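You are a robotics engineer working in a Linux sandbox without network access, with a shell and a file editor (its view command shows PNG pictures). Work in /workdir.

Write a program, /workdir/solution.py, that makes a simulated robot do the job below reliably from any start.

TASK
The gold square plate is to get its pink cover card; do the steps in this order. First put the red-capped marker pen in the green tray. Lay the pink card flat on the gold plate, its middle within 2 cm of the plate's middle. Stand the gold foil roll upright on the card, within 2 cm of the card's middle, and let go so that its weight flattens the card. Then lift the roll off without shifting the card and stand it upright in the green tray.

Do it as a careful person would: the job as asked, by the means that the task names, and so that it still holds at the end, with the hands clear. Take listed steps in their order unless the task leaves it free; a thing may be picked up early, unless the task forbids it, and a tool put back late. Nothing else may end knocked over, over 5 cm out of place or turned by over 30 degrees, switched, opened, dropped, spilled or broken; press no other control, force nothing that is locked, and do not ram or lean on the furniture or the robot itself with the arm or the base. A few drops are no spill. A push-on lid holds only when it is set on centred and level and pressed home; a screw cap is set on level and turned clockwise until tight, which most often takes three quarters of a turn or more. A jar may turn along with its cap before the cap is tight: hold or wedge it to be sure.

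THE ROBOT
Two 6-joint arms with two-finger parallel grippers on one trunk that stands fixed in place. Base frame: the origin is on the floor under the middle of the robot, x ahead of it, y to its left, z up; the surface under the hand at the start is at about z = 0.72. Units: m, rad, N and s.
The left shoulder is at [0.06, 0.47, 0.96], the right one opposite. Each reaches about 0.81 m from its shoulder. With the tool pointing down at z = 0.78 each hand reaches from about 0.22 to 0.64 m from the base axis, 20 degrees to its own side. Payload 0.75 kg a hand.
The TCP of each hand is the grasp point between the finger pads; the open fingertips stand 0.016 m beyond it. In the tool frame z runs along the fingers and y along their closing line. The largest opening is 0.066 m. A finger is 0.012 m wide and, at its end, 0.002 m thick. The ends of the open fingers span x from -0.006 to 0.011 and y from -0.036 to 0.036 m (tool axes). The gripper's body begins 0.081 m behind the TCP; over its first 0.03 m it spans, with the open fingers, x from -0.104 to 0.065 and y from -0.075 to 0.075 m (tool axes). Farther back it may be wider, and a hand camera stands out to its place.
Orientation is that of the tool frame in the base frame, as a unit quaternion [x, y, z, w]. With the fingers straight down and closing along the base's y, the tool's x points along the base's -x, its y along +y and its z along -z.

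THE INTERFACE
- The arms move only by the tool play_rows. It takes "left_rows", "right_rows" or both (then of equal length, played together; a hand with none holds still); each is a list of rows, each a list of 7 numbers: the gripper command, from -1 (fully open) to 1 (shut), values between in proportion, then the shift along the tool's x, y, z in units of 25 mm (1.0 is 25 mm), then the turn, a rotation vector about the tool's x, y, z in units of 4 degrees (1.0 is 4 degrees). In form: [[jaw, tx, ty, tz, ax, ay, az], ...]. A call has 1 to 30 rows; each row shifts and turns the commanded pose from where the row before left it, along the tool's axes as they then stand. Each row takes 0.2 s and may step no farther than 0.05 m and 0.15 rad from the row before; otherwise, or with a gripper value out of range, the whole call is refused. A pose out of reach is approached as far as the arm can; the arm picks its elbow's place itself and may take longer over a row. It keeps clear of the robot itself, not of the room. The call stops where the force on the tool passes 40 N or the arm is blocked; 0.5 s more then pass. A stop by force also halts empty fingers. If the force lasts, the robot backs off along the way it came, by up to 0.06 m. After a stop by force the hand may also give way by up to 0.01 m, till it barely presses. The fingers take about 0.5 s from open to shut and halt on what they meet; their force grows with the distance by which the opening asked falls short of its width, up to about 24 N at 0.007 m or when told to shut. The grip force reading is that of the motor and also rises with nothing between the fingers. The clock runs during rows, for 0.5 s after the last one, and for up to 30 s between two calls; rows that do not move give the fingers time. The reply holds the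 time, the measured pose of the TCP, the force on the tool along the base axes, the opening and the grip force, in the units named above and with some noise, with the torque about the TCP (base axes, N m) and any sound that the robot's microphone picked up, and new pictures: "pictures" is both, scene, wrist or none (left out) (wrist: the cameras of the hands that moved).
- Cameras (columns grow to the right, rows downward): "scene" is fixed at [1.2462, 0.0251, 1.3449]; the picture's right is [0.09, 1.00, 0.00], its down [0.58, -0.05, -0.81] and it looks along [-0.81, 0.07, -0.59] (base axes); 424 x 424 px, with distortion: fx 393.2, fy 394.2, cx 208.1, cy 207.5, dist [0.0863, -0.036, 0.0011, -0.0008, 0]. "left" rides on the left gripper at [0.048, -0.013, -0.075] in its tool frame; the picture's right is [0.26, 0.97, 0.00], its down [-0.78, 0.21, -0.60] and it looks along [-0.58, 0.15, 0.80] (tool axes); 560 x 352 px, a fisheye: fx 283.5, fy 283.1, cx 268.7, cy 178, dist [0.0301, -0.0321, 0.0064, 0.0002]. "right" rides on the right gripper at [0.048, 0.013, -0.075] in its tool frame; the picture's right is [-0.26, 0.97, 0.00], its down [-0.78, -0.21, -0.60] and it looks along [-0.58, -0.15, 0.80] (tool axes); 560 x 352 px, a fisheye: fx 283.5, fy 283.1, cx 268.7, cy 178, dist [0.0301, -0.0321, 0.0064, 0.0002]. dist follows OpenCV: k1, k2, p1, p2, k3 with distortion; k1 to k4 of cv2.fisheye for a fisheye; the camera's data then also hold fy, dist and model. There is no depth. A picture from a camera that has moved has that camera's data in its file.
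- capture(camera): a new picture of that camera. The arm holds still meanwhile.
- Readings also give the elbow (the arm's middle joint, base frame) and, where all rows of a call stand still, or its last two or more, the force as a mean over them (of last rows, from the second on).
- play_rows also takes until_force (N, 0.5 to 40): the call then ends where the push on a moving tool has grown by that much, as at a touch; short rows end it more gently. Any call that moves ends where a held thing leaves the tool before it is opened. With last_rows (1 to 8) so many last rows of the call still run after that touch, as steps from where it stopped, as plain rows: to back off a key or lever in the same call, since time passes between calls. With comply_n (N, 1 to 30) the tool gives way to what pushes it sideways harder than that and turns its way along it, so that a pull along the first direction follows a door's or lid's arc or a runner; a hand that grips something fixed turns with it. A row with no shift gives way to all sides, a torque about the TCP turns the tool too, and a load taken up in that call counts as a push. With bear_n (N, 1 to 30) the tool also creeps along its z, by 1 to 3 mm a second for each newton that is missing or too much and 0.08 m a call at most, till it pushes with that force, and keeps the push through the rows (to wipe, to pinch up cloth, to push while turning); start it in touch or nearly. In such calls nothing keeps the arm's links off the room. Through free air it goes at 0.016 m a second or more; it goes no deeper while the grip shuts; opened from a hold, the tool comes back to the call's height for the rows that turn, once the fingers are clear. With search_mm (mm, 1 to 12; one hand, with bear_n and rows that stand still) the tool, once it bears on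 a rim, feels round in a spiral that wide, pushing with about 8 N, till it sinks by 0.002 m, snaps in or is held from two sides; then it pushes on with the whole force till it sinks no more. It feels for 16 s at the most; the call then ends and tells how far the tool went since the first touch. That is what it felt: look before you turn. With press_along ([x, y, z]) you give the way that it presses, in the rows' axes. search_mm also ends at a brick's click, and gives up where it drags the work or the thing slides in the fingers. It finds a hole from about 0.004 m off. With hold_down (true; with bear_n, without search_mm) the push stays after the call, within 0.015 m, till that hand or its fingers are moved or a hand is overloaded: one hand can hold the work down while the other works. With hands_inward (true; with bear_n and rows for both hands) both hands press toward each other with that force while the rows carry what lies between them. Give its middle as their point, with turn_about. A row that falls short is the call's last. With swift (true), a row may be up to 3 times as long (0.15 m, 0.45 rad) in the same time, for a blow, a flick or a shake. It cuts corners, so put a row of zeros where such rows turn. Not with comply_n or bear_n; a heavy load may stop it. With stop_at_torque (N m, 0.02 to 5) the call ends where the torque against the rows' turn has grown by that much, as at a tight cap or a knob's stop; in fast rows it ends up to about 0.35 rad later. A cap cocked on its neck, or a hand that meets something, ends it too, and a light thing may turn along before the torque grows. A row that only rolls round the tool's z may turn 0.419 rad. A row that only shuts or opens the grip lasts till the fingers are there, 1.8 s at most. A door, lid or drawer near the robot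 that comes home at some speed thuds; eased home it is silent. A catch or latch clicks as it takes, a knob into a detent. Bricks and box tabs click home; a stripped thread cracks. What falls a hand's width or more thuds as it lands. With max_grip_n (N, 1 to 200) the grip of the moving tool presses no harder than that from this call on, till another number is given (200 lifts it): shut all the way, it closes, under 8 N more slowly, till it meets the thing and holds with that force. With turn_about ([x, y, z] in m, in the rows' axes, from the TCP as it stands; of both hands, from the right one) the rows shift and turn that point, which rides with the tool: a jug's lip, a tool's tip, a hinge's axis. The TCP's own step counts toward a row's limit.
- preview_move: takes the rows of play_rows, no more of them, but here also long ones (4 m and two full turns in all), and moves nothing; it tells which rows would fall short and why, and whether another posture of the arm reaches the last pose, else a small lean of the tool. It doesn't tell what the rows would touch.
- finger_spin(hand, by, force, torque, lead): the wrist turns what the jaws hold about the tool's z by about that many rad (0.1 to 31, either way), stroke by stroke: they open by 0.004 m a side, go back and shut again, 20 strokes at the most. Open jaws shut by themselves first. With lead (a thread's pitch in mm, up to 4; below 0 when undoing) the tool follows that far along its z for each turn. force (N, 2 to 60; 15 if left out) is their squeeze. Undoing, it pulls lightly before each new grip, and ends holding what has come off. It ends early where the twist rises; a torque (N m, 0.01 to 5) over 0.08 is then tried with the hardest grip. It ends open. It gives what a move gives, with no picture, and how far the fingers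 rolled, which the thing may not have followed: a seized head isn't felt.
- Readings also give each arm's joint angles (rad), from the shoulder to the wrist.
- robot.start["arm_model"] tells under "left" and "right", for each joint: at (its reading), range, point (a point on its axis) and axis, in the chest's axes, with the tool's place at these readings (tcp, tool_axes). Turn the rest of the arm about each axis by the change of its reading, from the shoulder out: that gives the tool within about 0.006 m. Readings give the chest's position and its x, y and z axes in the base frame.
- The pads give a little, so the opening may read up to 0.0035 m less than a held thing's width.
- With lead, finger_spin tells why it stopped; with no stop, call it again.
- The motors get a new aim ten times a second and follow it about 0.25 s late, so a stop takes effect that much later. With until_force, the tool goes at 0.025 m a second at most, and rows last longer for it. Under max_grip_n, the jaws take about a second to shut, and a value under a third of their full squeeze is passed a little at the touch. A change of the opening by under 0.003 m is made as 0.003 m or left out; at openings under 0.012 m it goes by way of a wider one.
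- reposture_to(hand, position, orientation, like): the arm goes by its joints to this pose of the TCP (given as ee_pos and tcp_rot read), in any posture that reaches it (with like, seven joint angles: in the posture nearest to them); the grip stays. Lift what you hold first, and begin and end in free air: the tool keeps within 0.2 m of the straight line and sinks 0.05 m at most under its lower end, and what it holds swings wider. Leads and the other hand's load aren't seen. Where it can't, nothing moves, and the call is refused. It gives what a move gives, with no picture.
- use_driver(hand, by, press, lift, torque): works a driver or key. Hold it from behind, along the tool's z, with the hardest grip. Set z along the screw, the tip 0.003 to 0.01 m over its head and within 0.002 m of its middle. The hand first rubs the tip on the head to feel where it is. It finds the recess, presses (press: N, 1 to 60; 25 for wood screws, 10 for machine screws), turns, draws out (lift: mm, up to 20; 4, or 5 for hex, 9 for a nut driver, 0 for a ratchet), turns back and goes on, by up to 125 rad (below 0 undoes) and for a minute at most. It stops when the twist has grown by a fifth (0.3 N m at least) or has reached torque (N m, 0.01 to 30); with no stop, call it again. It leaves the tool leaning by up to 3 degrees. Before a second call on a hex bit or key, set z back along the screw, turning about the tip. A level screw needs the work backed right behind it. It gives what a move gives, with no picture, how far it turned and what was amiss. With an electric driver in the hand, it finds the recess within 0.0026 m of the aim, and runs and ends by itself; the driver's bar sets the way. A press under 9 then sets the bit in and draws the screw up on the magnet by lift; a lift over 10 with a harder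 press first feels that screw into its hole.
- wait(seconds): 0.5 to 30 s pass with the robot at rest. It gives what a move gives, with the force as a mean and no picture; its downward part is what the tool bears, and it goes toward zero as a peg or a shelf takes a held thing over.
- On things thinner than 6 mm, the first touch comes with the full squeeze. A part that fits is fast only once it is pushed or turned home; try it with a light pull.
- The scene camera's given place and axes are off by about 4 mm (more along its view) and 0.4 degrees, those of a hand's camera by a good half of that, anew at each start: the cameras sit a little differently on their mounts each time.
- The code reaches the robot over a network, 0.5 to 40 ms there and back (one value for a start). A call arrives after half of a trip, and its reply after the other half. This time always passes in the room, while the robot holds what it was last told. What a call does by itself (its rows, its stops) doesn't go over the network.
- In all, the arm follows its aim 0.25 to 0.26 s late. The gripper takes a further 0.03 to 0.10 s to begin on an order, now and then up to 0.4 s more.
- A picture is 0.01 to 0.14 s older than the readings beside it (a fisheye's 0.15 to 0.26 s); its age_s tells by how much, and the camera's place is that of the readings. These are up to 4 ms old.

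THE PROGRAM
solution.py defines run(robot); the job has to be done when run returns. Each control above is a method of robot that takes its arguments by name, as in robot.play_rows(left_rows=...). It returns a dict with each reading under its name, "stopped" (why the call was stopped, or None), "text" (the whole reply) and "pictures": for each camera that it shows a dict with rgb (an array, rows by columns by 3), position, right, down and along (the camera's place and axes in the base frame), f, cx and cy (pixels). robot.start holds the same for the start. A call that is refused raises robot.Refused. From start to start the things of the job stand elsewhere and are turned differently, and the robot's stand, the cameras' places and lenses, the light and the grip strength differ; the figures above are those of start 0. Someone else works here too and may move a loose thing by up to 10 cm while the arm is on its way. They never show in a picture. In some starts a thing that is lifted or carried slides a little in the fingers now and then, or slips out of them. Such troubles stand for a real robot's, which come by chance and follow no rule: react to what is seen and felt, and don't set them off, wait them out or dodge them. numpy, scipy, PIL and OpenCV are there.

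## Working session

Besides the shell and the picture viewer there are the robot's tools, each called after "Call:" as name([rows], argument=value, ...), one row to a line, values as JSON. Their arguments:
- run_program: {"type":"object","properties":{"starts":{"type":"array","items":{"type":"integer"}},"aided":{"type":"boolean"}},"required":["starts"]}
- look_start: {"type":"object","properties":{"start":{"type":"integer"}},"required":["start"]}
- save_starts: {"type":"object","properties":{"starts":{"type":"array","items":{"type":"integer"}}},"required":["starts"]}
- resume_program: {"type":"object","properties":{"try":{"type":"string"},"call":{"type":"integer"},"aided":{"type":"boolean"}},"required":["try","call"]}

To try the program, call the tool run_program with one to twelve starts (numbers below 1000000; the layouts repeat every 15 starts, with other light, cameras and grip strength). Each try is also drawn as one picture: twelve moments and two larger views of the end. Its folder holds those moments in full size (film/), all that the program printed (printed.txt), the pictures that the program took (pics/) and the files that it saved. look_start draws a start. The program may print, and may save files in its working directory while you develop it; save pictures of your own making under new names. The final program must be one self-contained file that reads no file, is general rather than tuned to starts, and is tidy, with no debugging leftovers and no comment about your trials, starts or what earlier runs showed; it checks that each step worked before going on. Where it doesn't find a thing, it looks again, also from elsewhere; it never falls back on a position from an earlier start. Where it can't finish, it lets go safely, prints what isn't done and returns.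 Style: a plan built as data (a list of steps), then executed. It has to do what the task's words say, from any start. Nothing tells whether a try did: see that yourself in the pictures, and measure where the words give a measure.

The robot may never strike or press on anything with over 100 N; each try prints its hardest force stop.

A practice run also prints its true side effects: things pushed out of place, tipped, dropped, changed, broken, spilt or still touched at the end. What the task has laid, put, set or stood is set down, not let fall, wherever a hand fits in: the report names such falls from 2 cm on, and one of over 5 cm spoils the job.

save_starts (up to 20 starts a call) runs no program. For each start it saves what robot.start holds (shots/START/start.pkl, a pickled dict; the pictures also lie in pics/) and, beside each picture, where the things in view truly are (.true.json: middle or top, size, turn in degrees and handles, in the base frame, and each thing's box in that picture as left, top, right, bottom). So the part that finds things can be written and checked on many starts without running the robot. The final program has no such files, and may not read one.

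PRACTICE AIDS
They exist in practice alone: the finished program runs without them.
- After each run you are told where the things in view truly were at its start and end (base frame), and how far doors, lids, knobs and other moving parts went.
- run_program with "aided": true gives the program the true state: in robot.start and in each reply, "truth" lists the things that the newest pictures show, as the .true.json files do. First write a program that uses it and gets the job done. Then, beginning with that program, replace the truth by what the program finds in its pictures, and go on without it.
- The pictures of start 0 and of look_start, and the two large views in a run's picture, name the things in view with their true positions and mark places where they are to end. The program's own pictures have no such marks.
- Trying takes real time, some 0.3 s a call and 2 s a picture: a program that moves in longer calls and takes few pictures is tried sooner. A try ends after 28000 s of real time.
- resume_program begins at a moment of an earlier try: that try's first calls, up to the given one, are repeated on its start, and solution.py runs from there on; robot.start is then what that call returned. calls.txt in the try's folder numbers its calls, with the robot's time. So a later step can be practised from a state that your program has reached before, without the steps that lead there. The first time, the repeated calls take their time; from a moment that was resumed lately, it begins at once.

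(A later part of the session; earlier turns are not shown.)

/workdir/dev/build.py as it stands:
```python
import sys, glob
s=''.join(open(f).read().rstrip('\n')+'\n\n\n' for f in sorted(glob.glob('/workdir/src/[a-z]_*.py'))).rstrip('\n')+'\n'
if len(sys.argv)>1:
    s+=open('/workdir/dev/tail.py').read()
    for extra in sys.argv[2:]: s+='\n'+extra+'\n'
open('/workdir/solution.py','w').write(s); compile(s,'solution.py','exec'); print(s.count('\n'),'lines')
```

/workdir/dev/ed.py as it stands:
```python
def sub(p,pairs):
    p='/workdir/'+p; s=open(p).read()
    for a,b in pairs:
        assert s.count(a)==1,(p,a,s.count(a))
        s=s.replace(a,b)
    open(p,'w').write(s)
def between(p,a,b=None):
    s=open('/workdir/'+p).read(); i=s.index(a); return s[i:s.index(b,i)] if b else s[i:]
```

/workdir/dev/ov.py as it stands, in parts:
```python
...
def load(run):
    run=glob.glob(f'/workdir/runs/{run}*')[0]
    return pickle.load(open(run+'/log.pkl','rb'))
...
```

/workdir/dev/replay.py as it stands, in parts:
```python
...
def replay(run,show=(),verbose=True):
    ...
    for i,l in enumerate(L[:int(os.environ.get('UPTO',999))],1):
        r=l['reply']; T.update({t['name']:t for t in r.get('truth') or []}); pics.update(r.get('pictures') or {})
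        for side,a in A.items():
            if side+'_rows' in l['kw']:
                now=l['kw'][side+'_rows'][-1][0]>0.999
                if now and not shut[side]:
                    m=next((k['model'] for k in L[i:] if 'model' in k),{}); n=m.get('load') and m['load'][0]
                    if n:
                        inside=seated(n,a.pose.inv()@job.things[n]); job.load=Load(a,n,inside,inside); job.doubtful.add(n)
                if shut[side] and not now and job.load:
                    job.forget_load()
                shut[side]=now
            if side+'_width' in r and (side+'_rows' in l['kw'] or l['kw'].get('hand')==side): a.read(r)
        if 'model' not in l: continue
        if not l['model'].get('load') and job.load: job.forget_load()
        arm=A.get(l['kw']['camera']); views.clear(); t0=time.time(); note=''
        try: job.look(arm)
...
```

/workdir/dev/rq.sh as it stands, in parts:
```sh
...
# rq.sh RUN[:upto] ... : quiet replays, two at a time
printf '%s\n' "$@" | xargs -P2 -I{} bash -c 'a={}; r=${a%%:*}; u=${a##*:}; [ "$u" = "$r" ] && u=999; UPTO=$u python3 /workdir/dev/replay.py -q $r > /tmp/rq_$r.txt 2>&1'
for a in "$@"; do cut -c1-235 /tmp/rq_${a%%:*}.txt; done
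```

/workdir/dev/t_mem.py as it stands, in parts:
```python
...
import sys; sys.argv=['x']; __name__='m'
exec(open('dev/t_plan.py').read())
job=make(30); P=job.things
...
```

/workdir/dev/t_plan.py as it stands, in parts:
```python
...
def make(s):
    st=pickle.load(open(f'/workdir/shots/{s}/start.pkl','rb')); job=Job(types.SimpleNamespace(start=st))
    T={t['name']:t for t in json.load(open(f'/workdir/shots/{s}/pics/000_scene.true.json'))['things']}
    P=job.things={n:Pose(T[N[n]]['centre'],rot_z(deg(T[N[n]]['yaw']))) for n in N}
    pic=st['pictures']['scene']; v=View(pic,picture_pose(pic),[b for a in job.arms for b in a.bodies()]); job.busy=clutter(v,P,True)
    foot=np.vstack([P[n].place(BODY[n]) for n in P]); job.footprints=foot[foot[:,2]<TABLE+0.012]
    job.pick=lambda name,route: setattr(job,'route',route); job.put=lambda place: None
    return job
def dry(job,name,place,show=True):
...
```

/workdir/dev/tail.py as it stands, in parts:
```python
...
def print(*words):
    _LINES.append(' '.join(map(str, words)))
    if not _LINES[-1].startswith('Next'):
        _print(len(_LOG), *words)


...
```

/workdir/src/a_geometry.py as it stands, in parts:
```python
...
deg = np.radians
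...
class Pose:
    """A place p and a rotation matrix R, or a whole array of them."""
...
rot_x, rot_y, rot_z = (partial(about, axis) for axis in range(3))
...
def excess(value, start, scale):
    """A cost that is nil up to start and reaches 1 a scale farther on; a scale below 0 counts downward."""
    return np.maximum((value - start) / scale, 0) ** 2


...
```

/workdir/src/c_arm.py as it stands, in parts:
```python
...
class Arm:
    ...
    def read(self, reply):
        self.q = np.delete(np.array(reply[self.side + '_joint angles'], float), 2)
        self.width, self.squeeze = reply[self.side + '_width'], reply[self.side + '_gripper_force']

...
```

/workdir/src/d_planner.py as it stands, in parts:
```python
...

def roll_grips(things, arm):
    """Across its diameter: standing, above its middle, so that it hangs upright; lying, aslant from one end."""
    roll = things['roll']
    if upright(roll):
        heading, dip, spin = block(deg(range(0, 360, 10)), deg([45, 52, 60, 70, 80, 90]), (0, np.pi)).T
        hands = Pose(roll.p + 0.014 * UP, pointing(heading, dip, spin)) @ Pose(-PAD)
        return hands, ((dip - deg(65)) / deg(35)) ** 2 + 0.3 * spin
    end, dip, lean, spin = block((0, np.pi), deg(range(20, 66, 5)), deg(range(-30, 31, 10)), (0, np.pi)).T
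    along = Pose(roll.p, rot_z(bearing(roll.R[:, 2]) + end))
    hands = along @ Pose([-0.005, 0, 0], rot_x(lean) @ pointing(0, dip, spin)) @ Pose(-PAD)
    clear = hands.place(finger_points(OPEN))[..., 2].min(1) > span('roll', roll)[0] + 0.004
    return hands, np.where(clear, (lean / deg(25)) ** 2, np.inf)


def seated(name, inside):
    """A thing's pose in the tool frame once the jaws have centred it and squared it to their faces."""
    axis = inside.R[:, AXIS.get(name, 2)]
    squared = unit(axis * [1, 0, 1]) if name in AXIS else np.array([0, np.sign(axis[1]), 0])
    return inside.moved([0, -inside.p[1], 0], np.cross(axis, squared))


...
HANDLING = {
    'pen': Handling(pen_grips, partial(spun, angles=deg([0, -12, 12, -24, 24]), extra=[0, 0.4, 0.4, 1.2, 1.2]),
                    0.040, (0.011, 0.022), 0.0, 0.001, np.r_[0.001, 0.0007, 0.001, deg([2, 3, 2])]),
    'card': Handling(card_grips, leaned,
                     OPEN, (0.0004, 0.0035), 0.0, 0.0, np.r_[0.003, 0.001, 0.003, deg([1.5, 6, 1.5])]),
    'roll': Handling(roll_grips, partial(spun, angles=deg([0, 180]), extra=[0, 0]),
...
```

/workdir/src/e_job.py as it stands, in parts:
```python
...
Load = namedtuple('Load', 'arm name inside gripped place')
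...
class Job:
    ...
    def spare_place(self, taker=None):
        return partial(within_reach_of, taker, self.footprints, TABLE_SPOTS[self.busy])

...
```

```bash
cd /workdir; cut -c1-260 runs/021_start30/dev.txt | head -70; python3 dev/ov.py 021 4 6 9 11 14; cat dev/torq2.py
```

```text
    1   0.0 look 0.4s tray[6,13,1] card[3,12,-2] roll[4,14,2] plate[5,11,1] pen[5,12,0]
Next: lay the card on the plate
    2 176.9 travel 0.0s left to [605.  91. 852.] dip 45 err [-2.3  1.5 -0.4] [0.2 0.2 0. ] q [0.58, 0.78, 1.26, 0.25, 0.33, -0.32] w 65.9
    4 176.9 look 0.4s tray[5,12,1] card[1,11,-2] roll[6,16,2] plate[5,11,1] pen[-15,11,0] | left off [ 7.6 25.2  1. ] [-3.4  1.5  4.3] loc [-0.1  1.  -0.3]
    5 178.8 move left to [606.  93. 852.] err [-0.3  1.4 -2.1] [ 0.3 -0.1  0.3] w 65.9/0.0 play [-2.  3. 33. 24.]
    7 178.8 look 0.4s tray[7,10,1] card[3,16,-2] roll[4,16,2] plate[5,10,0] pen[7,12,0] | left off [ 4.7 25.1  1. ] [-4.   1.3  4.8] loc [-0.5  1.  -0.3]
    8 180.9 move left to [623.  78. 827.] err [-1.8 -0.1 -2.2] [ 0.2  0.4 -0.2] w 65.9/0.0 play [-2.  3. 33. 26.]
   10 180.9 look 0.3s tray[6,14,1] card[1,18,-2] roll[3,16,2] plate[5,10,0] pen[5,-3,0] | left off [ 4.5 23.7  2.3] [-3.8  1.4  4.9] loc [-0.5  0.4  0.4]
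   11 183.2 move left to [647.  57. 795.] err [ 0.2  1.8 -0.5] [ 0.2 -0.2  0. ] w 65.9/0.2 play [-2.  3. 33. 26.]
   13 183.2 look 0.4s tray[5,13,1] card[0,22,-2] roll[1,17,2] plate[5,10,0] pen[8,11,0] | left off [ 4.6 22.2  2.3] [-3.5  1.2  4.8] loc [-0.5 -0.2  0.2]
   14 185.2 jaw 0 -> 54.4/33.2
   STOP 15 stopped in row 4 (left hand): the force on the tool passed its limit at 40 N (the readings are from after the stop); the commanded pose is now the measured one
   16 187.0 move left to [647.  57. 818.] err [  0.5  -0.8 -13.6] [-0.3 -0.3 -0. ] w 54.4/33.2 play [14.  6. 65. 31.]
the left arm stopped: stopped in row 4 (left hand): the force on the tool passed its limit at 40 N (the readings are from after the stop); the commanded pose is now the measured one
   STOP 17 stopped in row 3 (left hand): the force on the tool passed its limit at 40 N (the readings are from after the stop); the commanded pose is now the measured one
   18 189.3 travel 0.0s left to [634. 241. 808.] dip 45 err [  12.7 -185.2   -1.9] [ 0.1 -0.4 29.6] q [0.62, 1.17, 0.65, 0.12, 0.56, -0.26] w 54.4
the left arm stopped: stopped in row 3 (left hand): the force on the tool passed its limit at 40 N (the readings are from after the stop); the commanded pose is now the measured one
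   STOP 19 stopped in row 4 (left hand): the force on the tool passed its limit at 40 N (the readings are from after the stop); the commanded pose is now the measured one
   20 191.7 travel 0.0s left to [634. 241. 808.] dip 45 err [  13.8 -180.6   -2.4] [ 0.5 -0.  29.3] q [0.62, 1.17, 0.65, 0.14, 0.58, -0.29] w 54.4
the left arm stopped: stopped in row 4 (left hand): the force on the tool passed its limit at 40 N (the readings are from after the stop); the commanded pose is now the measured one
   STOP 21 stopped in row 4 (left hand): the force on the tool passed its limit at 40 N (the readings are from after the stop); the commanded pose is now the measured one
   22 194.0 travel 0.0s left to [634. 241. 808.] dip 45 err [  14.9 -177.2    0.9] [ 0.2  0.2 28.9] q [0.61, 1.15, 0.67, 0.17, 0.58, -0.32] w 54.4
the left arm stopped: stopped in row 4 (left hand): the force on the tool passed its limit at 40 N (the readings are from after the stop); the commanded pose is now the measured one
   STOP 23 stopped in row 3 (left hand): the force on the tool passed its limit at 40 N (the readings are from after the stop); the commanded pose is now the measured one
   24 196.2 travel 0.0s left to [634. 241. 808.] dip 45 err [  14.7 -174.3   -1.6] [ 0.5  0.5 28.6] q [0.6, 1.15, 0.68, 0.18, 0.58, -0.34] w 54.4
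the left arm stopped: stopped in row 3 (left hand): the force on the tool passed its limit at 40 N (the readings are from after the stop); the commanded pose is now the measured one
   25 197.1 move left to [649.  67. 807.] err [0. 0. 0.] [0. 0. 0.] w 54.4/33.5 play [14.  6. 65. 31.]
   26 199.0 move left to [649.  67. 791.] err [ 2.5 -2.4  6.4] [-0.4 -0.4 -0.1] w 54.4/32.5 play [14.  6. 65. 31.]
   28 203.7 move left to [627.  86. 854.] err [ -1.3  -0.  -11.2] [0.  0.8 0.2] w 65.9/0.0 play [ 4.  3. 44. 26.]
   30 203.7 look 0.4s tray[7,10,1] card[-2,24,-2] roll[4,17,3] plate[3,10,0] pen[8,12,0] | left off [ 4.5 24.   1.8] [-3.5  1.2  4.9] loc [-0.4  0.3 -0.1]
   31 209.8 travel 0.0s left to [ 310.  470. 1000.] dip 90 err [-0.1 -0.7  8.1] [-0.2 -1.8 -0.3] q [0.07, -0.34, 2.08, -0.02, 1.39, -0.02] w 65.9
   32 209.8 look 0.4s tray[5,14,1] card[1,10,-2] roll[9,14,3] plate[3,10,0] pen[8,12,0]
Next: lay the card on the plate
no way to take the roll to its place
   33 209.8 look 0.4s tray[5,14,1] card[1,10,-2] roll[10,14,3] plate[3,10,0] pen[8,12,0]
Next: lay the card on the plate
no way to take the roll to its place
   34 209.8 look 0.4s tray[5,14,1] card[1,10,-2] roll[9,14,3] plate[3,10,0] pen[8,12,0]
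Next: lay the card on the plate
no way to take the roll to its place
   35 209.8 look 0.4s tray[5,14,1] card[1,10,-2] roll[9,14,3] plate[3,10,0] pen[8,12,0]
Next: lay the card on the plate
no way to take the roll to its place
   36 209.8 look 0.4s tray[5,14,1] card[1,10,-2] roll[9,14,3] plate[3,10,0] pen[8,12,0]
Next: lay the card on the plate
no way to take the roll to its place
   37 209.8 look 0.4s tray[5,14,1] card[1,10,-2] roll[10,14,3] plate[3,10,0] pen[8,12,0]
Next: lay the card on the plate
no way to take the roll to its place
   38 209.8 look 0.4s tray[5,14,1] card[1,10,-2] roll[9,14,3] plate[3,10,0] pen[8,12,0]
Next: lay the card on the plate
no way to take the roll to its place
   39 209.8 look 0.4s tray[5,14,1] card[1,10,-2] roll[9,14,3] plate[3,10,0] pen[8,12,0]
Next: lay the card on the plate
no way to take the roll to its place
   40 209.8 look 0.4s tray[5,14,1] card[1,10,-2] roll[9,14,3] plate[3,10,0] pen[8,12,0]
Next: lay the card on the plate
no way to take the roll to its place
Not done: lay the card on the plate; stand the roll on the card; stand the roll in the tray
4 tray:1.00/0.88 card:0.48/0.97 roll:1.00/0.81 plate:0.16/0.92 pen:1.00/0.37 | tray:0.53/0.92 card:0.01/-1.17 roll:0.63/0.95 plate:0.02/0.00 pen:0.43/0.37
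exec(open("/workdir/dev/torq.py").read().rsplit("if __name__",1)[0])
def rows(run,s):
    D=load(run); rb=types.SimpleNamespace(start=D['start']); a=Arm(rb,s); pose=a.chain(a.aim)[2]; out=[]; prev=a.q
    for i,l in enumerate(D['log'],1):
        r=l['reply']
        if s+'_rows' in l['kw']:
            for row in l['kw'][s+'_rows']: pose=pose@Pose(np.array(row[1:4])*0.025,rotation(np.array(row[4:])*deg(4)))
        elif l['kw'].get('hand')==s: pose=Pose(l['kw']['position'],Rotation.from_quat(l['kw']['orientation']).as_matrix())
        else: continue
        a.read(r)
        if r['stopped']: pose=a.chain(a.q)[2]
        aim=a.solve(pose,a.branch); F=np.array(r[s+'_ft_force']); J=jac(a,a.q); Fc=F@rot_z(a.sense*a.q[0])
        out.append(np.r_[i,a.q,(a.q-aim)*1000,(a.q-prev)*1000,Fc,J[:3].T@F,r[s+'_moment'],a.squeeze>10 and a.width>.045,bool(r['stopped'])]); prev=a.q
    return np.array(out)
if __name__=='__main__':
    np.set_printoptions(precision=1)
    for t in rows(sys.argv[1],sys.argv[2]):
        if int(sys.argv[3])<=t[0]<=int(sys.argv[4]): print(int(t[0]),'q',np.round(t[2:4],2).tolist(),round(t[5],2),'lag',t[7:13].round(),'dq',t[13:19].round(),'F',t[19:22].round(),'tau',t[22:28],'load' if t[-2] else '','STOP' if t[-1] else '')Traceback (most recent call last):
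  File "/workdir/dev/ov.py", line 49, in <module>
    views,things,arms,arm=rebuild(D,i)
                          ~~~~~~~^^^^^
  File "/workdir/dev/ov.py", line 12, in rebuild
    L=D['log']; m=L[i-1]['model']; rb=types.SimpleNamespace(start=D['start'])
                  ~~~~~~^^^^^^^^^
KeyError: 'model'
```

```bash
cd /workdir; python3 dev/torq2.py 021 left 1 32; echo; cat dev/torq.py | head -40; python3 - <<'EOF'
import pickle
D=pickle.load(open('/workdir/runs/021_start30/log.pkl','rb'))
print(D['log'][14]['reply']['text'])
print(D['log'][14]['kw'])
print(D['start']['arm_model']['left'])
EOF
```

```text
2 q [0.78, 1.26] 0.33 lag [-3. -4. 22. -9.  8.  7.] dq [  566.  1146.  -864.   255. -1016.  -286.] F [-17.  -0.   4.] tau [ 0.3 -0.8  3.2 -0.1  1.9  0. ]  
5 q [0.83, 1.18] 0.37 lag [ -2.  -2.  26. -18.  -9.  18.] dq [  42.   41.  -78. -119.   42.   48.] F [-23.  -0.   2.] tau [ 0.4  1.1  5.4 -0.1  3.1  0. ]  
8 q [0.97, 0.98] 0.45 lag [-1. -1. 26. -5. -1.  4.] dq [   2.  143. -201.    5.   75.  -13.] F [-26.   1.   2.] tau [-0.1  2.1  5.9 -0.1  3.5  0. ]  
11 q [1.18, 0.66] 0.54 lag [ -3.  -7.  39.  -8. -11.   3.] dq [   0.  214. -318.  -31.   92.   33.] F [-34.   1.   5.] tau [-0.   2.3  5.8 -0.1  4.3  0. ]  
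14 q [1.19, 0.65] 0.55 lag [ -2.  -0.  27. -12.  -4.   4.] dq [  1.   7. -12.  -4.   7.   1.] F [-17.   0.   5.] tau [ 0.1 -0.8  1.6 -0.   1.7  0. ] load 
15 q [1.17, 0.66] 0.55 lag [ 0.  0. -0. -0.  0.  0.] dq [  0. -21.  12.  -5.   4.   4.] F [12. -0.  1.] tau [-0.1 -2.7 -3.1  0.  -1.9  0. ] load STOP
16 q [1.17, 0.66] 0.55 lag [ 1. 40. 14. -2.  5.  1.] dq [ 0.  0. -5.  7.  3. -4.] F [-3. -0. -3.] tau [0.4 2.9 2.1 0.  0.9 0. ] load 
17 q [1.17, 0.66] 0.56 lag [-0.  0. -0. -0.  0.  0.] dq [ -3.  -1.   3.  12.   2. -14.] F [12.  1. -0.] tau [-0.8 -1.6 -2.5 -0.1 -1.7  0. ] load STOP
18 q [1.17, 0.65] 0.56 lag [ 1. 41.  9. -4. 11.  4.] dq [  0.   1. -10.   5.   9.  -1.] F [-23.  -1.  -4.] tau [ 1.1  6.6  6.8 -0.   3.9  0. ] load 
19 q [1.17, 0.66] 0.57 lag [-0.  0. -0. -0.  0.  0.] dq [ -9.  -3.   9.  20.   5. -28.] F [ 0.  1. -0.] tau [-0.5 -0.  -0.1 -0.1 -0.1  0. ] load STOP
20 q [1.17, 0.65] 0.58 lag [  1.  40.  13. -11.   9.   8.] dq [ 0.  0. -6. -2.  7.  3.] F [-15.   0.  -5.] tau [ 0.2  6.2  5.6 -0.1  2.9  0. ] load 
21 q [1.15, 0.67] 0.57 lag [ 0. -0.  0. -0. -0. -0.] dq [ -9. -12.  18.  24.  -5. -29.] F [17.  1. -2.] tau [-1.1 -1.3 -3.  -0.1 -2.3  0. ] load STOP
22 q [1.15, 0.67] 0.58 lag [ 1. 40. 15. -3.  7.  3.] dq [ 0.  0. -4.  6.  5. -2.] F [-5. -1. -5.] tau [0.9 4.1 3.  0.  1.3 0. ] load 
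23 q [1.15, 0.68] 0.57 lag [-0.  0. -0. -0.  0.  0.] dq [ -5.  -2.  13.  12.  -2. -19.] F [-6.  1. -2.] tau [-0.5  2.1  2.1 -0.2  1.1  0. ] load STOP
24 q [1.15, 0.68] 0.58 lag [ 1. 40. 15. -9.  6.  6.] dq [ 0.  0. -4.  0.  4.  1.] F [-21.  -1.  -4.] tau [ 1.3  5.9  6.2 -0.   3.6  0. ] load 
25 q [1.15, 0.68] 0.58 lag [ 1. 38. 15. -9.  8.  5.] dq [0. 0. 0. 0. 0. 0.] F [-21.  -0.  -4.] tau [ 0.8  5.9  6.3 -0.1  3.6  0. ] load 
26 q [1.19, 0.64] 0.57 lag [  1.  19.   5. -11.  20.   5.] dq [  0.  35. -33.  10. -11. -10.] F [-25.  -1.   5.] tau [1.3 0.6 3.5 0.1 3.  0. ] load 
27 q [1.19, 0.65] 0.55 lag [ 1. 19.  7.  3.  3. -6.] dq [  0.   0.   2.  14. -17. -11.] F [6. 0. 2.] tau [-0.2 -2.6 -2.2  0.1 -1.1  0. ]  
28 q [0.93, 1.0] 0.47 lag [ 4. 50.  3. -3.  3.  3.] dq [  -9. -255.  356.   63.  -84.  -66.] F [30.  0. -6.] tau [-0.7  0.4 -5.1  0.1 -3.6  0. ]  
31 q [-0.34, 2.08] 1.39 lag [ 5. 17. -1.  0. -5. -2.] dq [ -520. -1269.  1080.  -291.   923.   407.] F [12. -1.  3.] tau [ 0.3 -0.1 -3.9  0.2 -2.4  0. ]  

exec(open('/workdir/dev/ov.py').read().split("if __name__")[0])
np.set_printoptions(precision=2)
def jac(a,q):
    p=a.chain(q)[2]; return np.array([a.chain(q+1e-5*e)[2].offset(p) for e in np.eye(6)]).T/1e-5
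def table(run):
    D=load(run); rb=types.SimpleNamespace(start=D['start']); A={s:Arm(rb,s) for s in('left','right')}; out={s:[] for s in A}; prev={s:A[s].q for s in A}
    for i,l in enumerate(D['log'],1):
        for s,a in A.items():
            if s+'_rows' in l['kw'] or l['kw'].get('hand')==s:
                r=l['reply']; a.read(r); J=jac(a,a.q); tau=J.T@np.r_[r[s+'_ft_force'],r[s+'_moment']]
                out[s].append(np.r_[i,a.q,a.q-prev[s],tau,norm(np.array(r[s+'_ft_force'])),bool(r['stopped']),a.squeeze>10 and a.width>.045]); prev[s]=a.q
    return {s:np.array(v) for s,v in out.items()},A
if __name__=='__main__':
  for run in sys.argv[1:]:
    run=os.path.basename(run); T,A=table(run)
    for s,t in T.items():
        if len(t)<8: continue
        ok=t[(t[:,20]==0)&(t[:,21]==0)]; ld=t[(t[:,20]==0)&(t[:,21]==1)]
        print(run[4:],s[0],'lo',np.percentile(ok[:,13:19],8,0),'hi',np.percentile(ok[:,13:19],92,0),'maxF',t[:,19].max().round(),'min elbow',t[:,3].min(), 'loaded sh/el',ld[:,14:16].min(0) if len(ld) else '',ld[:,14:16].max(0) if len(ld) else '')
clock: 186.3
left_ee_pos: [0.642, 0.0349, 0.7999]
left_tcp_rot: [0.367, 0.853, -0.108, 0.356]
left_ft_force: [9.5, -7.0, 1.1]
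left_moment: [0.26, 0.41, -0.04]
left_width: 0.0544
left_gripper_force: 32.6
left_joint angles: [0.628, 1.169, 0.0, 0.663, 0.096, 0.55, -0.246]
left_elbow: [0.3021, 0.2941, 1.0222]
right_ee_pos: [0.3018, -0.4811, 1.007]
right_tcp_rot: [0.014, 1.0, 0.012, 0.025]
right_ft_force: [-0.5, -0.3, 0.5]
right_moment: [0.05, -0.01, 0.0]
right_width: 0.0659
right_gripper_force: 0.1
right_joint angles: [-0.066, -0.403, 0.0, 2.15, 0.026, 1.346, -0.045]
right_elbow: [-0.003, -0.4661, 1.2591]
left joints allow a turn about the tool's z of: [2.793, -3.316]
chest position: [0.0, 0.0, 0.96]
chest axes: [[1.0, 0.0, -0.0001], [0.0, 1.0, 0.0], [0.0001, 0.0, 1.0]]
stops so far: 1, the hardest at 40 N
stopped in row 4 (left hand): the force on the tool passed its limit at 40 N (the readings are from after the stop); the commanded pose is now the measured one
{'left_rows': [[1.0, -1.313091667279953, 0.19026942758603393, -1.0730336987415112, -0.16407949907406735, -0.6349207067297834, 0.13082073743373318], [1.0, -0.15997529035467917, 0.01844732924248138, -0.16990830379724597, -0.0025741656494344734, 0.0004360070614248911, -0.0010542041530240886], [1.0, -0.18288960997346226, 0.021163617189698947, -0.19444540354813022, -0.0030535376019955483, 0.0005107524758656241, -0.0012876565447976043], [1.0, -0.15980631916417298, 0.01855675551965419, -0.17007703105697658, -0.0027585100848479395, 0.00045549901565532724, -0.0011987418341392426], [1.0, -0.09081255797580567, 0.010572752756909942, -0.09672117334057928, -0.0016031352125188251, 0.0002621830836946377, -0.0007124785863533097]]}
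{'at': [0.36844, 0.12357, 0.0, 1.56556, 0.00244, 1.4659, 0.36704], 'range': [[-3.05433, 3.05433], [-1.81514, 1.22173], [0.0, 0.0], [0.03491, 3.10669], [-3.05433, 3.05433], [-1.8326, 2.19911], [-3.05433, 3.05433]], 'point': [[0.06, 0.47, -0.0481], [0.06, 0.47, 0.0], [0.06, 0.47, 0.0], [0.1496, 0.4354, 0.2904], [0.3349, 0.3639, 0.2668], [0.4275, 0.3281, 0.2549], [0.4262, 0.3284, 0.1502]], 'axis': [[0.0, 0.0, -1.0], [0.3602, 0.9329, 0.0], [0.0, 0.0, 0.0], [0.3602, 0.9329, 0.0], [-0.9264, 0.3576, 0.1181], [0.3599, 0.933, -0.0024], [0.0133, -0.0026, 0.9999]], 'slides': [False, False, False, False, False, False, False], 'tcp': [0.425, 0.3286, 0.0552], 'tool_axes': [[-0.9999, 0.0003, 0.0126], [0.0003, 1.0, 0.0026], [-0.0125, 0.0026, -0.9999]]}
```

```bash
cd /workdir; cat > dev/t_far.py <<'EOF'
import sys; sys.argv=['x']; __name__='m'
exec(open('dev/t_plan.py').read())
src=open('src/d_planner.py').read()
job=make(30); P=job.things
for dips in ([45,52,60,70,80,90],[36,45,52,60,70,80,90],[28,36,45,52,60,70,80,90],[20,28,36,45,52,60,70,80,90]):
    f=src[src.index('def roll_grips'):src.index('def seated')].replace('[45, 52, 60, 70, 80, 90]',str(dips)); exec(f)
    HANDLING['roll']=HANDLING['roll']._replace(grips=roll_grips)
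    P['card']=Pose([0.63,0.057,0.73],rot_z(deg(-79))); P['roll']=Pose([0.646,0.039,0.771]); P['pen']=Pose([0.65,-0.114,0.733],rot_z(deg(-178)))
    print(dips, job.arms[0].crank, job.arms[0].lengths); dry(job,'roll',job.spare_place())
EOF
python3 dev/t_far.py; python3 dev/t_plan.py 0 15 | grep -v "pen\|card" | cut -c1-150
```

```text
[45, 52, 60, 70, 80, 90] 0.19585673512768587 [0.31 0.3  0.2 ]
    roll       left  0.7s cost 21.9 dip 45>45 [ 0.66  1.14  0.79 -0.23  0.45 -2.84] [ 1.03  0.96  1.18 -0.99  0.81 -1.46] [0.49 0.02 0.76]
[36, 45, 52, 60, 70, 80, 90] 0.19585673512768587 [0.31 0.3  0.2 ]
    roll       left  0.7s cost 9.6 dip 36>36 [ 0.72  1.13  0.9  -0.98  0.36 -1.97] [ 1.07  1.03  1.14 -1.15  0.99 -1.2 ] [0.49 0.03 0.76]
[28, 36, 45, 52, 60, 70, 80, 90] 0.19585673512768587 [0.31 0.3  0.2 ]
    roll       left  0.7s cost 4.9 dip 28>28 [ 0.73  1.12  0.97 -1.59  0.33  1.77] [ 1.09  1.06  1.15 -1.32  1.05  2.06] [0.49 0.03 0.76]
[20, 28, 36, 45, 52, 60, 70, 80, 90] 0.19585673512768587 [0.31 0.3  0.2 ]
    roll       left  0.3s cost 3.7 dip 20>20 [ 0.73  1.14  1.04  1.02 -0.43 -0.84] [ 1.01  0.94  1.56  0.99 -0.77 -0.57] [0.49 0.02 0.76]
layout 0
    roll       left  0.1s cost 0.6 dip 45>45 [ 0.41  0.99  1.09 -0.95  0.77  1.55] [ 0.74  1.    1.04 -0.85  0.61  1.25] [0.61 0.09 0.77]
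    roll relay left  1.0s cost 1.2 dip 52>52 [ 0.55  0.97  1.03  0.4   0.53 -0.6 ] [ 0.73  0.95  1.12  0.69  0.64 -1.14] [ 0.49 -0.01  0.76]
    roll       right 0.3s cost 1.5 dip 45>45 [ 0.63  0.93  1.22  1.01  0.74 -1.63] [ 0.36  1.02  1.03  0.75  0.48 -1.02] [ 0.68 -0.17  0.77]
layout 1
    roll       left  0.1s cost 0.3 dip 60>60 [ 0.21  0.91  1.14  0.55  0.8  -1.17] [ 0.31  0.63  1.67  0.72  0.81 -1.76] [0.49 0.23 0.77]
    roll       left  0.4s cost 2.9 dip 45>45 [ 0.8   0.78  1.49 -0.88  1.15  2.17] [ 1.15  1.04  0.99 -0.72  0.49  0.99] [ 0.4  -0.13  0.77]
layout 2
    roll       left  0.2s cost 0.6 dip 52>52 [ 0.39  0.67  1.72  0.63  1.18 -2.42] [ 0.51  0.95  1.08  0.68  0.7  -1.15] [0.58 0.09 0.77]
    roll relay left  0.9s cost 0.8 dip 60>60 [ 0.59  0.94  1.06  0.23  0.66 -0.42] [ 0.8   0.95  1.06  0.29  0.65 -0.54] [ 0.49 -0.01  0.76]
    roll       right 0.2s cost 0.9 dip 60>60 [ 0.72  0.92  1.13  0.49  0.73 -0.98] [ 0.22  0.88  1.2   0.52  0.72 -1.05] [ 0.64 -0.27  0.77]
layout 3
    roll       left  0.1s cost 0.1 dip 70>70 [ 0.27  0.92  1.07  0.04  0.8  -0.1 ] [ 0.5   0.83  1.22  0.05  0.75 -0.13] [0.58 0.18 0.77]
    roll relay left  0.8s cost 2.5 dip 60>60 [ 0.38  0.84  1.25  0.57  0.77 -1.2 ] [ 0.72  0.96  1.05  0.35  0.69 -0.67] [0.52 0.02 0.76]
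    roll       right 0.2s cost 0.5 dip 52>52 [ 0.73  0.99  1.04  0.56  0.58 -0.88] [ 0.47  0.97  1.08  0.73  0.76 -1.3 ] [ 0.58 -0.1   0.77]
layout 4
    roll       left  0.0s cost 2.1 dip 45>45 [ 0.31  1.03  1.03 -0.78  0.49  1.08] [ 0.86  0.99  1.05 -0.65  0.42  0.86] [ 0.55 -0.02  0.77]
    roll       right 0.1s cost 0.7 dip 52>52 [ 0.65  0.98  1.02  0.59  0.65 -0.96] [ 0.39  0.7   1.62  0.74  1.11 -2.21] [ 0.42 -0.19  0.77]
layout 5
    roll       left  0.1s cost 0.2 dip 70>70 [ 0.18  0.72  1.48 -0.35  0.71  0.94] [ 0.75  0.73  1.41 -0.34  0.77  0.95] [0.49 0.13 0.77]
    roll relay left  1.5s cost 1.6 dip 60>60 [ 0.82  0.73  1.46 -0.66  0.76  1.44] [ 0.96  0.94  1.09 -0.51  0.78  1.06] [0.47 0.   0.76]
    roll       right 0.2s cost 0.1 dip 60>60 [ 0.97  0.95  1.07 -0.51  0.81  1.09] [ 0.65  0.88  1.19 -0.55  0.77  1.15] [ 0.58 -0.16  0.77]
layout 6
    roll       left  0.0s cost 0.9 dip 52>52 [ 0.38  1.    1.02  0.4   0.52 -0.6 ] [ 0.56  0.88  1.23  0.77  0.69 -1.32] [0.53 0.07 0.77]
    roll relay left  0.9s cost 2.4 dip 45>45 [ 0.89  0.89  1.28 -1.02  0.7   1.61] [ 0.96  1.03  1.01 -0.72  0.46  0.97] [ 0.5  -0.06  0.76]
    roll       right 0.2s cost 0.6 dip 60>60 [ 0.9   0.94  1.09 -0.58  0.93  1.38] [ 0.43  0.69  1.58 -0.66  0.95  1.93] [ 0.53 -0.36  0.77]
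layout 7
    roll       left  0.1s cost 1.3 dip 45>45 [ 0.02  0.94  1.22  0.93  1.04 -1.89] [ 0.49  1.01  1.02  0.74  0.5  -1.02] [0.63 0.09 0.77]
    roll relay left  0.9s cost 2.4 dip 45>45 [ 0.68  1.02  1.   -0.75  0.53  1.06] [ 1.02  0.96  1.16 -0.97  0.89  1.71] [0.49 0.03 0.76]
    roll       right 0.3s cost 1.5 dip 45>45 [ 1.03  1.02  1.03 -0.92  0.74  1.45] [ 0.72  1.03  1.01 -0.86  0.64  1.29] [ 0.62 -0.1   0.77]
layout 8
    roll       left  0.1s cost 0.2 dip 70>70 [ 0.14  0.89  1.14  0.3   0.88 -0.9 ] [ 0.54  0.63  1.61  0.41  0.72 -1.18] [0.47 0.17 0.77]
    roll       left  0.4s cost 2.5 dip 45>45 [ 0.36  0.73  1.62  1.03  0.95 -2.09] [ 0.79  1.02  1.03  0.79  0.51 -1.1 ] [ 0.49 -0.06  0.77]
layout 9
    roll       left  0.1s cost 0.2 dip 60>60 [ 0.35  0.9   1.16 -0.58  1.15  1.84] [ 0.38  0.68  1.56 -0.52  1.18  2.25] [0.49 0.4  0.77]
    roll       left  0.4s cost 2.3 dip 45>45 [ 0.48  0.73  1.6  -0.8   1.23  2.32] [ 0.84  0.98  1.1  -0.9   0.57  1.3 ] [0.57 0.04 0.77]
layout 10
    roll       left  0.0s cost 3.3 dip 45>45 [0.2  1.05 1.   0.62 0.4  2.33] [0.39 0.94 1.19 0.93 1.04 1.28] [0.53 0.12 0.77]
    roll relay left  1.2s cost 0.9 dip 60>60 [ 0.51  0.81  1.32  0.6   0.76 -1.27] [ 0.74  0.97  1.03  0.37  0.71 -0.73] [0.5  0.   0.76]
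    roll       right 0.2s cost 0.4 dip 52>52 [ 0.96  0.98  1.06 -0.71  0.73  1.24] [ 0.45  0.98  1.05 -0.59  0.61  0.95] [ 0.68 -0.24  0.77]
layout 11
    roll       left  0.1s cost 0.2 dip 60>60 [ 0.23  0.96  1.06  0.52  0.83 -1.12] [ 0.27  0.72  1.48  0.67  0.86 -1.64] [0.54 0.24 0.77]
    roll relay left  2.8s cost 0.6 dip 70>70 [ 0.53  0.67  1.53 -0.35  0.7   0.95] [ 0.95  0.74  1.44 -0.29  0.69  0.76] [0.41 0.05 0.76]
    roll       right 0.4s cost 0.4 dip 60>60 [ 1.08  0.93  1.1  -0.5   0.77  1.04] [ 0.84  0.61  1.75 -0.65  0.97  2.12] [ 0.42 -0.22  0.77]
layout 12
    roll       left  0.1s cost 0.2 dip 60>60 [ 0.85  0.5   1.97 -0.46  1.06  2.56] [ 1.12  0.7   1.54 -0.58  1.1   2.09] [0.35 0.1  0.77]
    roll       right 0.4s cost 2.3 dip 45>45 [ 0.92  1.    1.04  0.92  0.85 -1.55] [ 0.56  1.02  1.03  0.81  0.54 -1.15] [ 0.59 -0.04  0.77]
layout 13
    roll       left  0.0s cost 1.9 dip 45>45 [ 0.3   1.03  1.02  0.7   0.44 -0.94] [ 0.52  0.98  1.09  0.82  0.51 -1.14] [0.6  0.07 0.77]
    roll relay left  0.7s cost 1.4 dip 52>52 [ 0.69  0.98  1.02 -0.41  0.55  0.63] [ 1.04  0.91  1.2  -0.79  0.77  1.45] [0.46 0.   0.76]
    roll       right 0.3s cost 0.6 dip 60>60 [ 0.99  0.92  1.13 -0.54  0.79  1.14] [ 0.76  0.74  1.47 -0.64  0.98  1.86] [ 0.49 -0.2   0.77]
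layout 14
    roll       left  0.1s cost 0.2 dip 70>70 [-1.07  0.53  1.86  0.31  1.02 -2.49] [-0.39  0.35  2.14  0.32  0.92 -2.55] [0.35 0.54 0.77]
    roll       left  0.2s cost 0.5 dip 60>60 [ 0.09  0.36  2.2  -0.61  0.92  2.47] [ 0.1   0.92  1.12 -0.52  0.8   1.11] [0.68 0.48 0.77]
```

```bash
cd /workdir; python3 - <<'EOF'
exec(open('dev/ed.py').read())
sub('src/d_planner.py',[
("deg([45, 52, 60, 70, 80, 90]), (0, np.pi)).T","deg([20, 28, 36, 45, 52, 60, 70, 80, 90]), (0, np.pi)).T"),
("return hands, ((dip - deg(65)) / deg(35)) ** 2 + 0.3 * spin","return hands, ((dip - deg(65)) / deg(35)) ** 2 + excess(dip, deg(45), -deg(15)) + 0.3 * spin"),
])
sub('dev/replay.py',[("Load(a,n,inside,inside)","Load(a,n,inside,inside,None)")])
EOF
python3 dev/t_plan.py 0 15 | grep -v "pen\|card" | cut -c1-150 | grep "dip [23]\|>[23]\|layout"; python3 dev/build.py dev "ATTEMPTS = 10" "$(cat dev/seed30.txt)"
```

```text
layout 0
layout 1
layout 2
layout 3
layout 4
    roll       left  0.0s cost 2.0 dip 36>36 [ 0.37  1.07  1.03 -1.21  0.61  1.62] [ 0.92  1.02  1.09 -1.24  0.5   1.57] [ 0.55 -0.02  0.77]
layout 5
layout 6
    roll       right 0.8s cost 4.3 dip 28>28 [ 0.73  1.09  1.03  1.6   0.43 -1.84] [-0.16  0.81  1.7   1.32  1.14 -2.44] [ 0.53 -0.36  0.77]
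layout 7
layout 8
layout 9
layout 10
    roll       left  0.0s cost 2.3 dip 36>36 [ 0.14  1.08  1.01  1.19  0.48 -1.5 ] [ 0.36  0.99  1.17  1.08  1.14 -1.99] [0.53 0.12 0.77]
layout 11
layout 12
layout 13
    roll       left  0.0s cost 1.6 dip 36>36 [ 0.24  1.06  1.05  1.23  0.53 -1.59] [ 0.46  1.02  1.09  1.22  0.64 -1.66] [0.6  0.07 0.77]
layout 14
1665 lines
```

Call:
resume_program(try="017_start30", call=114, aided=true)

```text
start 30: the program ran to its end; ended at 330 s after 112 calls; force stops 0; side effects: none; picture: runs/022_start30/film.png
truly, at the start (base frame, m): marker pen middle [0.412, 0.123, 0.729], turned -124.0 degrees; tray middle [0.675, -0.142, 0.737], turned 137.0 degrees; lot card middle [0.684, 0.324, 0.804], turned -85.0 degrees; blanking plate middle [0.612, 0.085, 0.724], turned 34.0 degrees; foil roll middle [0.684, 0.324, 0.761], turned -85.0 degrees
truly, at the end (base frame, m): marker pen middle [0.651, -0.115, 0.733], turned -178.0 degrees; tray middle [0.675, -0.143, 0.737], turned 137.0 degrees; lot card middle [0.607, 0.083, 0.73], turned -78.0 degrees; blanking plate middle [0.612, 0.085, 0.724], turned 34.0 degrees; foil roll middle [0.676, -0.17, 0.765], turned -123.0 degrees
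27 the roll cannot be set down there as it is held
27 the roll cannot be set down there as it is held
27 the roll cannot be set down there as it is held
27 the roll cannot be set down there as it is held
27 the roll cannot be set down there as it is held
110 The job is done.
```

```bash
cd /workdir; cut -c1-230 runs/022_start30/dev.txt | head -75
```

```text
    1   0.0 look 0.4s tray[6,13,1] card[3,12,-2] roll[4,14,2] plate[5,11,1] pen[5,12,0]
Next: lay the card on the plate
    4 181.3 travel 0.0s left to [574.  81. 820.] dip 20 err [ 0.6  0.6 -4.8] [0.3 0.3 0.6] q [0.77, 0.87, 1.53, 0.78, -0.59, -0.53] w 65.9
    6 181.3 look 0.6s tray[3,11,1] card[6,15,-2] roll[5,17,2] plate[-3,4,0] pen[5,12,0] | left off [ 4.8 31.2 -4.5] [-4.   1.4  5.6] loc [ 0.1  0.4 -0.4]
    7 183.6 move left to [575.  83. 820.] err [-0.2  2.4 -2.6] [0.2 0.2 0.2] w 65.9/0.0 play [ 8. -3. 37. 13.]
    9 183.6 look 0.6s tray[3,11,1] card[6,16,-2] roll[5,16,2] plate[-9,9,0] pen[5,12,0] | left off [ 6.2 28.4 -2.6] [-3.9  1.6  5.9] loc [ 0.1 -0.   0.4]
   10 186.0 move left to [606.  71. 808.] err [-0.5  0.7 -1.6] [0.1 0.6 0.3] w 65.9/0.1 play [ 7. -3. 37. 13.]
   12 186.0 look 0.6s tray[2,10,1] card[-1,13,-2] roll[3,16,2] plate[-12,3,0] pen[5,12,0] | left off [ 7.6 26.8 -4.1] [-4.4  1.7  6.1] loc [ 0.7 -0.7 -0.2]
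   14 189.2 move left to [643.  57. 793.] err [ 1.   0.7 -0.6] [ 0.  -0.2 -0.2] w 65.9/0.2 play [ 7. -3. 37. 13.]
   16 189.2 look 0.6s tray[3,11,1] card[4,23,-2] roll[10,15,2] plate[-9,0,0] pen[5,12,0] | left off [ 5.6 28.6 -1. ] [-3.6  1.8  6.2] loc [-0.6  0.1  2. ]
   20 193.3 move left to [650.  56. 793.] err [-0.7  2.7 -6.5] [0.3 0.3 0.4] w 65.9/0.0 play [ 7. -3. 37. 13.]
   21 194.8 jaw 0 -> 53.6/32.0
   22 196.3 move left to [650.  59. 812.] err [ 0.2 -1.5  1.1] [-0.5  0.1 -0.2] w 53.3/30.4 play [23. -3. 70. 17.]
   24 196.3 look 0.9s tray[2,11,1] card[5,13,-2] roll![6,13,0] plate[-8,0,0] pen[5,12,0] | left off [ 3.4 29.3 -1.8] [-3.7  1.6  6.4] loc [-1.6  0.4  1.7] | slid [ 1.7 -0.5 -1.6] [-0.1  0.9  0.2] tilt 8
   25 200.8 travel 0.0s left to [629. 239. 801.] dip 20 err [-0.   1.1  2.9] [-0.3 -0.1  0.3] q [0.62, 0.92, 1.48, 1.1, -0.75, -0.74] w 53.3
   27 200.8 look 0.5s tray[6,13,1] card[2,10,-2] roll![-1,13,-3] plate[-8,0,0] pen[5,12,0] | left off [-2.6 27.3 -3.9] [-3.6 -0.2  6. ] loc [ 1.1 -2.6 -0.1] | slid [ 6.2  0.7 -6.1] [-1.   9.1  1.8] tilt 8
the roll cannot be set down there as it is held
the roll cannot be set down there as it is held
the roll cannot be set down there as it is held
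the roll cannot be set down there as it is held
the roll cannot be set down there as it is held
   29 205.0 move left to [634. 235. 795.] err [ 0.7 -0.6 -0.7] [ 0.2 -0.  -0.1] w 53.3/31.1 play [18. -5. 67. 13.]
   30 206.7 move left to [634. 235. 779.] err [ 0.6 -0.3  2.3] [-0.2 -0.2  0.3] w 53.3/30.5 play [18. -5. 67. 13.]
   32 211.3 move left to [580. 225. 814.] err [-0.2  0.6 -4.6] [ 0.5  0.3 -0.1] w 65.9/0.0 play [11. -5. 44. 11.]
   34 211.3 look 0.6s tray[6,13,1] card[2,10,-2] roll[1,11,0] plate[-8,1,0] pen[5,12,0] | left off [ 0.8 24.3 -3. ] [-3.2 -0.   5.6] loc [ 2.5 -3.5  0. ]
   37 223.9 travel 0.0s left to [ 310.  470. 1000.] dip 90 err [-2.   1.5  3.8] [ 0.3 -1.2  0.3] q [0.02, -0.35, 2.11, -0.05, 1.37, -0.05] w 65.9
   38 223.9 look 0.3s tray[6,13,1] card[2,9,-2] roll[5,10,1] plate[-8,1,0] pen[5,12,0]
Next: lay the card on the plate
   39 230.7 travel 0.0s left to [622.  71. 826.] dip 50 err [-0.3 -1.9 -3.1] [-0.1  0.2 -0.1] q [0.72, 1.02, 0.83, -0.48, 0.7, 0.64] w 65.9
   41 230.7 look 0.4s tray[5,12,1] card[0,12,-2] roll[-8,6,1] plate[-2,6,0] pen[7,12,0] | left off [ 4.9 17.5 -4.8] [-3.9  1.4  4.4] loc [ 1.3  0.5 -0.7]
   42 232.4 jaw 0 -> 0.0/25.5
   43 234.9 move left to [624.  71. 761.] err [-0.4  0.5 -0.3] [0.1 0.1 0.2] w 0.0/25.9 play [12. -3. 36.  7.]
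   44 240.7 move left to [604.  92. 771.] err [ -2.6   2.8 -12. ] [0.4 0.6 0.1] w 0.0/26.2 play [12. -3. 36.  7.]
   46 248.7 travel 0.0s left to [ 310.  470. 1000.] dip 90 err [-1.3  2.2  1.8] [ 0.5 -0.7  0.3] q [0.04, -0.34, 2.1, -0.04, 1.37, -0.04] w 0.0
   48 250.0 look 0.1s tray[6,13,1] card[4,10,0] roll[5,10,1] plate[-2,6,0] pen[5,12,0]
Next: stand the roll in the tray
   49 257.8 travel 0.0s left to [587. 229. 854.] dip 60 err [-0.6  1.8  1.1] [-0.2 -0.1  0.1] q [0.57, 0.68, 1.33, -0.52, 0.8, 0.95] w 65.9
   51 257.8 look 0.3s tray[6,13,1] card[5,10,0] roll[1,10,0] plate[5,9,0] pen[4,12,0] | left off [-1.1 13.3  1.8] [-2.6  0.6  4.2] loc [ 0.4 -1.6  5. ]
   52 259.3 move left to [583. 229. 854.] err [ 0.5 -1.1  0.8] [ 0.1 -0.2 -0.1] w 65.9/0.0 play [12.  4. 36. 16.]
   54 259.3 look 0.3s tray[6,13,1] card[5,9,0] roll[1,11,0] plate[5,9,0] pen[4,11,0] | left off [-0.3 12.8  3. ] [-2.3  0.7  3.9] loc [ 0.9 -2.1  5.9]
   56 262.0 move left to [601. 233. 823.] err [0.6 1.1 0.4] [ 0. -0.  0.] w 65.9/0.0 play [ 6.  6. 33. 21.]
   58 262.0 look 0.3s tray[6,13,1] card[4,10,0] roll[2,11,1] plate[4,9,0] pen[4,12,0] | left off [ 0.8 13.4  3.7] [-2.4  0.5  4. ] loc [ 1.7 -2.   6.1]
   59 264.2 move left to [624. 236. 784.] err [-0.6 -0.2 -0.5] [-0.1 -0.   0.2] w 65.9/0.0 play [ 6.  6. 33. 21.]
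   61 264.2 look 0.3s tray[6,13,1] card[5,8,0] roll[2,11,0] plate[4,9,1] pen[4,12,0] | left off [ 1.2 14.8  3. ] [-2.4  0.5  3.9] loc [ 1.8 -1.5  5.2]
   62 266.0 jaw 0 -> 54.4/32.6
   63 267.6 move left to [625. 236. 809.] err [1.7 0.2 1.1] [-0.1 -0.2  0. ] w 54.4/32.5 play [19.  6. 61. 21.]
   65 267.6 look 0.6s tray[6,13,1] card[4,10,0] roll![3,10,-1] plate[4,9,1] pen[4,12,0] | left off [ 1.5 14.5  1. ] [-2.5  0.5  3.9] loc [ 1.9 -1.5  3.4] | slid [ 0.3  0.2 -0.7] [-0.3  0.   0.3] tilt 0
   66 272.2 travel 0.0s left to [485.   0. 808.] dip 60 err [-1.4 -0.3  5.3] [-0.1 -0.2  0.4] q [0.95, 0.9, 1.07, -0.45, 0.76, 0.8] w 54.4
   68 272.2 look 0.6s tray[6,12,1] card[4,11,0] roll![5,9,-2] plate[2,11,0] pen[4,12,0] | left off [ 5.8 13.8 -0.8] [-2.5  1.5  3.7] loc [0.8 0.7 1.1] | slid [ 0.5  0.3 -1.1] [-0.5  0.3  0.5] tilt 1
   69 274.3 move left to [485.   0. 794.] err [-0.5 -1.3  1. ] [-0.5 -0.3 -0.1] w 54.4/33.3 play [ 7. 11. 56. 32.]
   70 276.2 move left to [485.   0. 778.] err [ 0.4 -1.4  2.2] [-0.2 -0.1 -0.2] w 54.4/33.0 play [ 7. 11. 56. 32.]
   72 280.6 move left to [466.   5. 844.] err [ -1.8   1.7 -10. ] [0.7 0.3 0.2] w 65.5/0.0 play [10. 10. 43. 23.]
   74 280.6 look 0.3s tray[7,10,1] card[4,13,0] roll[5,10,0] plate[3,13,0] pen[4,12,0] | left off [ 4.8 14.3  1.8] [-2.9  1.6  4. ] loc [0.3 1.4 3.4]
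   75 286.9 travel 0.0s left to [ 310.  470. 1000.] dip 90 err [ 0.2 -1.   6.8] [-0.2 -1.3 -0.5] q [0.06, -0.34, 2.1, -0.04, 1.36, -0.02] w 65.5
   76 286.9 look 0.3s tray[6,13,1] card[4,10,0] roll[7,13,1] plate[3,13,0] pen[4,12,0]
Next: stand the roll in the tray
   78 295.7 travel 0.0s right to [438.  -6. 847.] dip 52 err [-0.1  1.6 -2.4] [0.2 0.3 0.1] q [1.04, 0.74, 1.31, -0.73, 0.77, 1.32] w 65.9
   80 295.7 look 0.6s tray[8,9,1] card[5,13,0] roll[4,10,0] plate[3,12,0] pen[4,12,0] | right off [8.2 4.8 0.6] [-3.4 -0.2  1.3] loc [0.6 0.8 0.5]
   81 297.4 move right to [434.  -9. 847.] err [-0.3 -0.7 -7.4] [-0.6  0.2  0.2] w 65.9/0.1 play [13. -6. 48.  6.]
   83 297.4 look 0.5s tray[8,10,1] card[4,13,0] roll[4,11,1] plate[3,13,0] pen[4,12,0] | right off [ 9.3  4.7 -0.9] [-3.4 -0.1  1.2] loc [ 0.6  0.7 -0.3]
   85 300.2 move right to [456.  -4. 820.] err [0.1 0.5 0.4] [ 0.1  0.  -0.2] w 65.9/0.1 play [ 7. -5. 45.  8.]
   87 300.2 look 0.6s tray[9,9,1] card[4,12,0] roll[4,11,1] plate[3,12,0] pen[4,12,0] | right off [10.3  5.2 -0. ] [-3.8 -0.1  1.1] loc [0.8 0.7 0.3]
   88 302.7 move right to [483.   1. 784.] err [-0.5  0.5 -0.3] [-0.3  0.2  0. ] w 65.9/0.1 play [ 7. -5. 45.  8.]
   90 302.7 look 0.6s tray[8,11,1] card[5,11,0] roll[4,12,0] plate[3,11,0] pen[4,12,0] | right off [ 9.3  5.  -0.2] [-3.   0.   1.2] loc [0.3 0.7 0.2]
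   91 304.8 jaw 0 -> 54.4/33.0
   92 306.3 move right to [483.   3. 810.] err [-0.3 -2.2  1.8] [-0.1  0.5 -0.6] w 54.4/32.9 play [19. -3. 69. 14.]
   94 306.3 look 0.9s tray[7,11,1] card[4,12,0] roll![6,12,-1] plate[3,11,0] pen[4,12,0] | right off [ 9.6  5.3 -1.9] [-3.   0.2  1. ] loc [ 0.6  0.7 -0.8] | slid [-1.1 -0.3 -0.1] [ 0.3  3.6 -0.2] tilt 0
   95 311.9 travel 0.0s right to [ 690. -171.  812.] dip 49 err [ 1.2 -0.7  2.4] [ 0.3 -0.1  0. ] q [0.48, 0.96, 1.01, -0.37, 0.45, 0.58] w 53.6
   97 311.9 look 0.9s tray[3,13,1] card[4,10,0] roll![6,12,0] plate[4,11,0] pen[4,12,0] | right off [ 6.6  9.9 -0.7] [-2.6  0.8  1.4] loc [0.  1.8 1.4] | slid [ 0.5 -0.1  0.7] [-0.5  1.2  0.5] tilt 4
   98 314.2 travel 0.0s right to [ 675. -157.  814.] dip 51 err [ 0.9 -1.2 -1.1] [-0.3 -0.3 -0. ] q [0.52, 0.96, 1.02, -0.42, 0.52, 0.65] w 53.6
  100 314.2 look 0.9s tray[4,12,1] card[4,10,0] roll![5,13,0] plate[4,11,0] pen[4,12,0] | right off [ 6.5 10.5 -0.9] [-2.8  0.9  1.2] loc [0.1 2.  1. ] | slid [ 0.2 -0.1  0.5] [-0.3  0.3  0.4] tilt 1
  103 317.7 move right to [ 676. -157.  800.] err [ 0.4 -0.4  0. ] [-0.   0.  -0.2] w 53.6/32.0 play [15.  1. 69. 11.]
  104 319.6 move right to [ 676. -157.  784.] err [ 1.  -0.2  4.9] [-0.  -0.3 -0.1] w 53.6/31.9 play [15.  1. 69. 11.]
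  106 324.3 move right to [ 649. -163.  847.] err [-1.6 -0.4 -7.8] [-0.4  0.5 -0.1] w 65.9/0.1 play [11. -5. 54.  9.]
  108 324.3 look 0.6s tray[4,13,1] card[4,10,0] roll[5,13,1] plate[3,12,0] pen[4,12,0] | right off [ 6.4 10.4 -0.1] [-3.1  0.9  1. ] loc [0.1 1.7 1.7]
```

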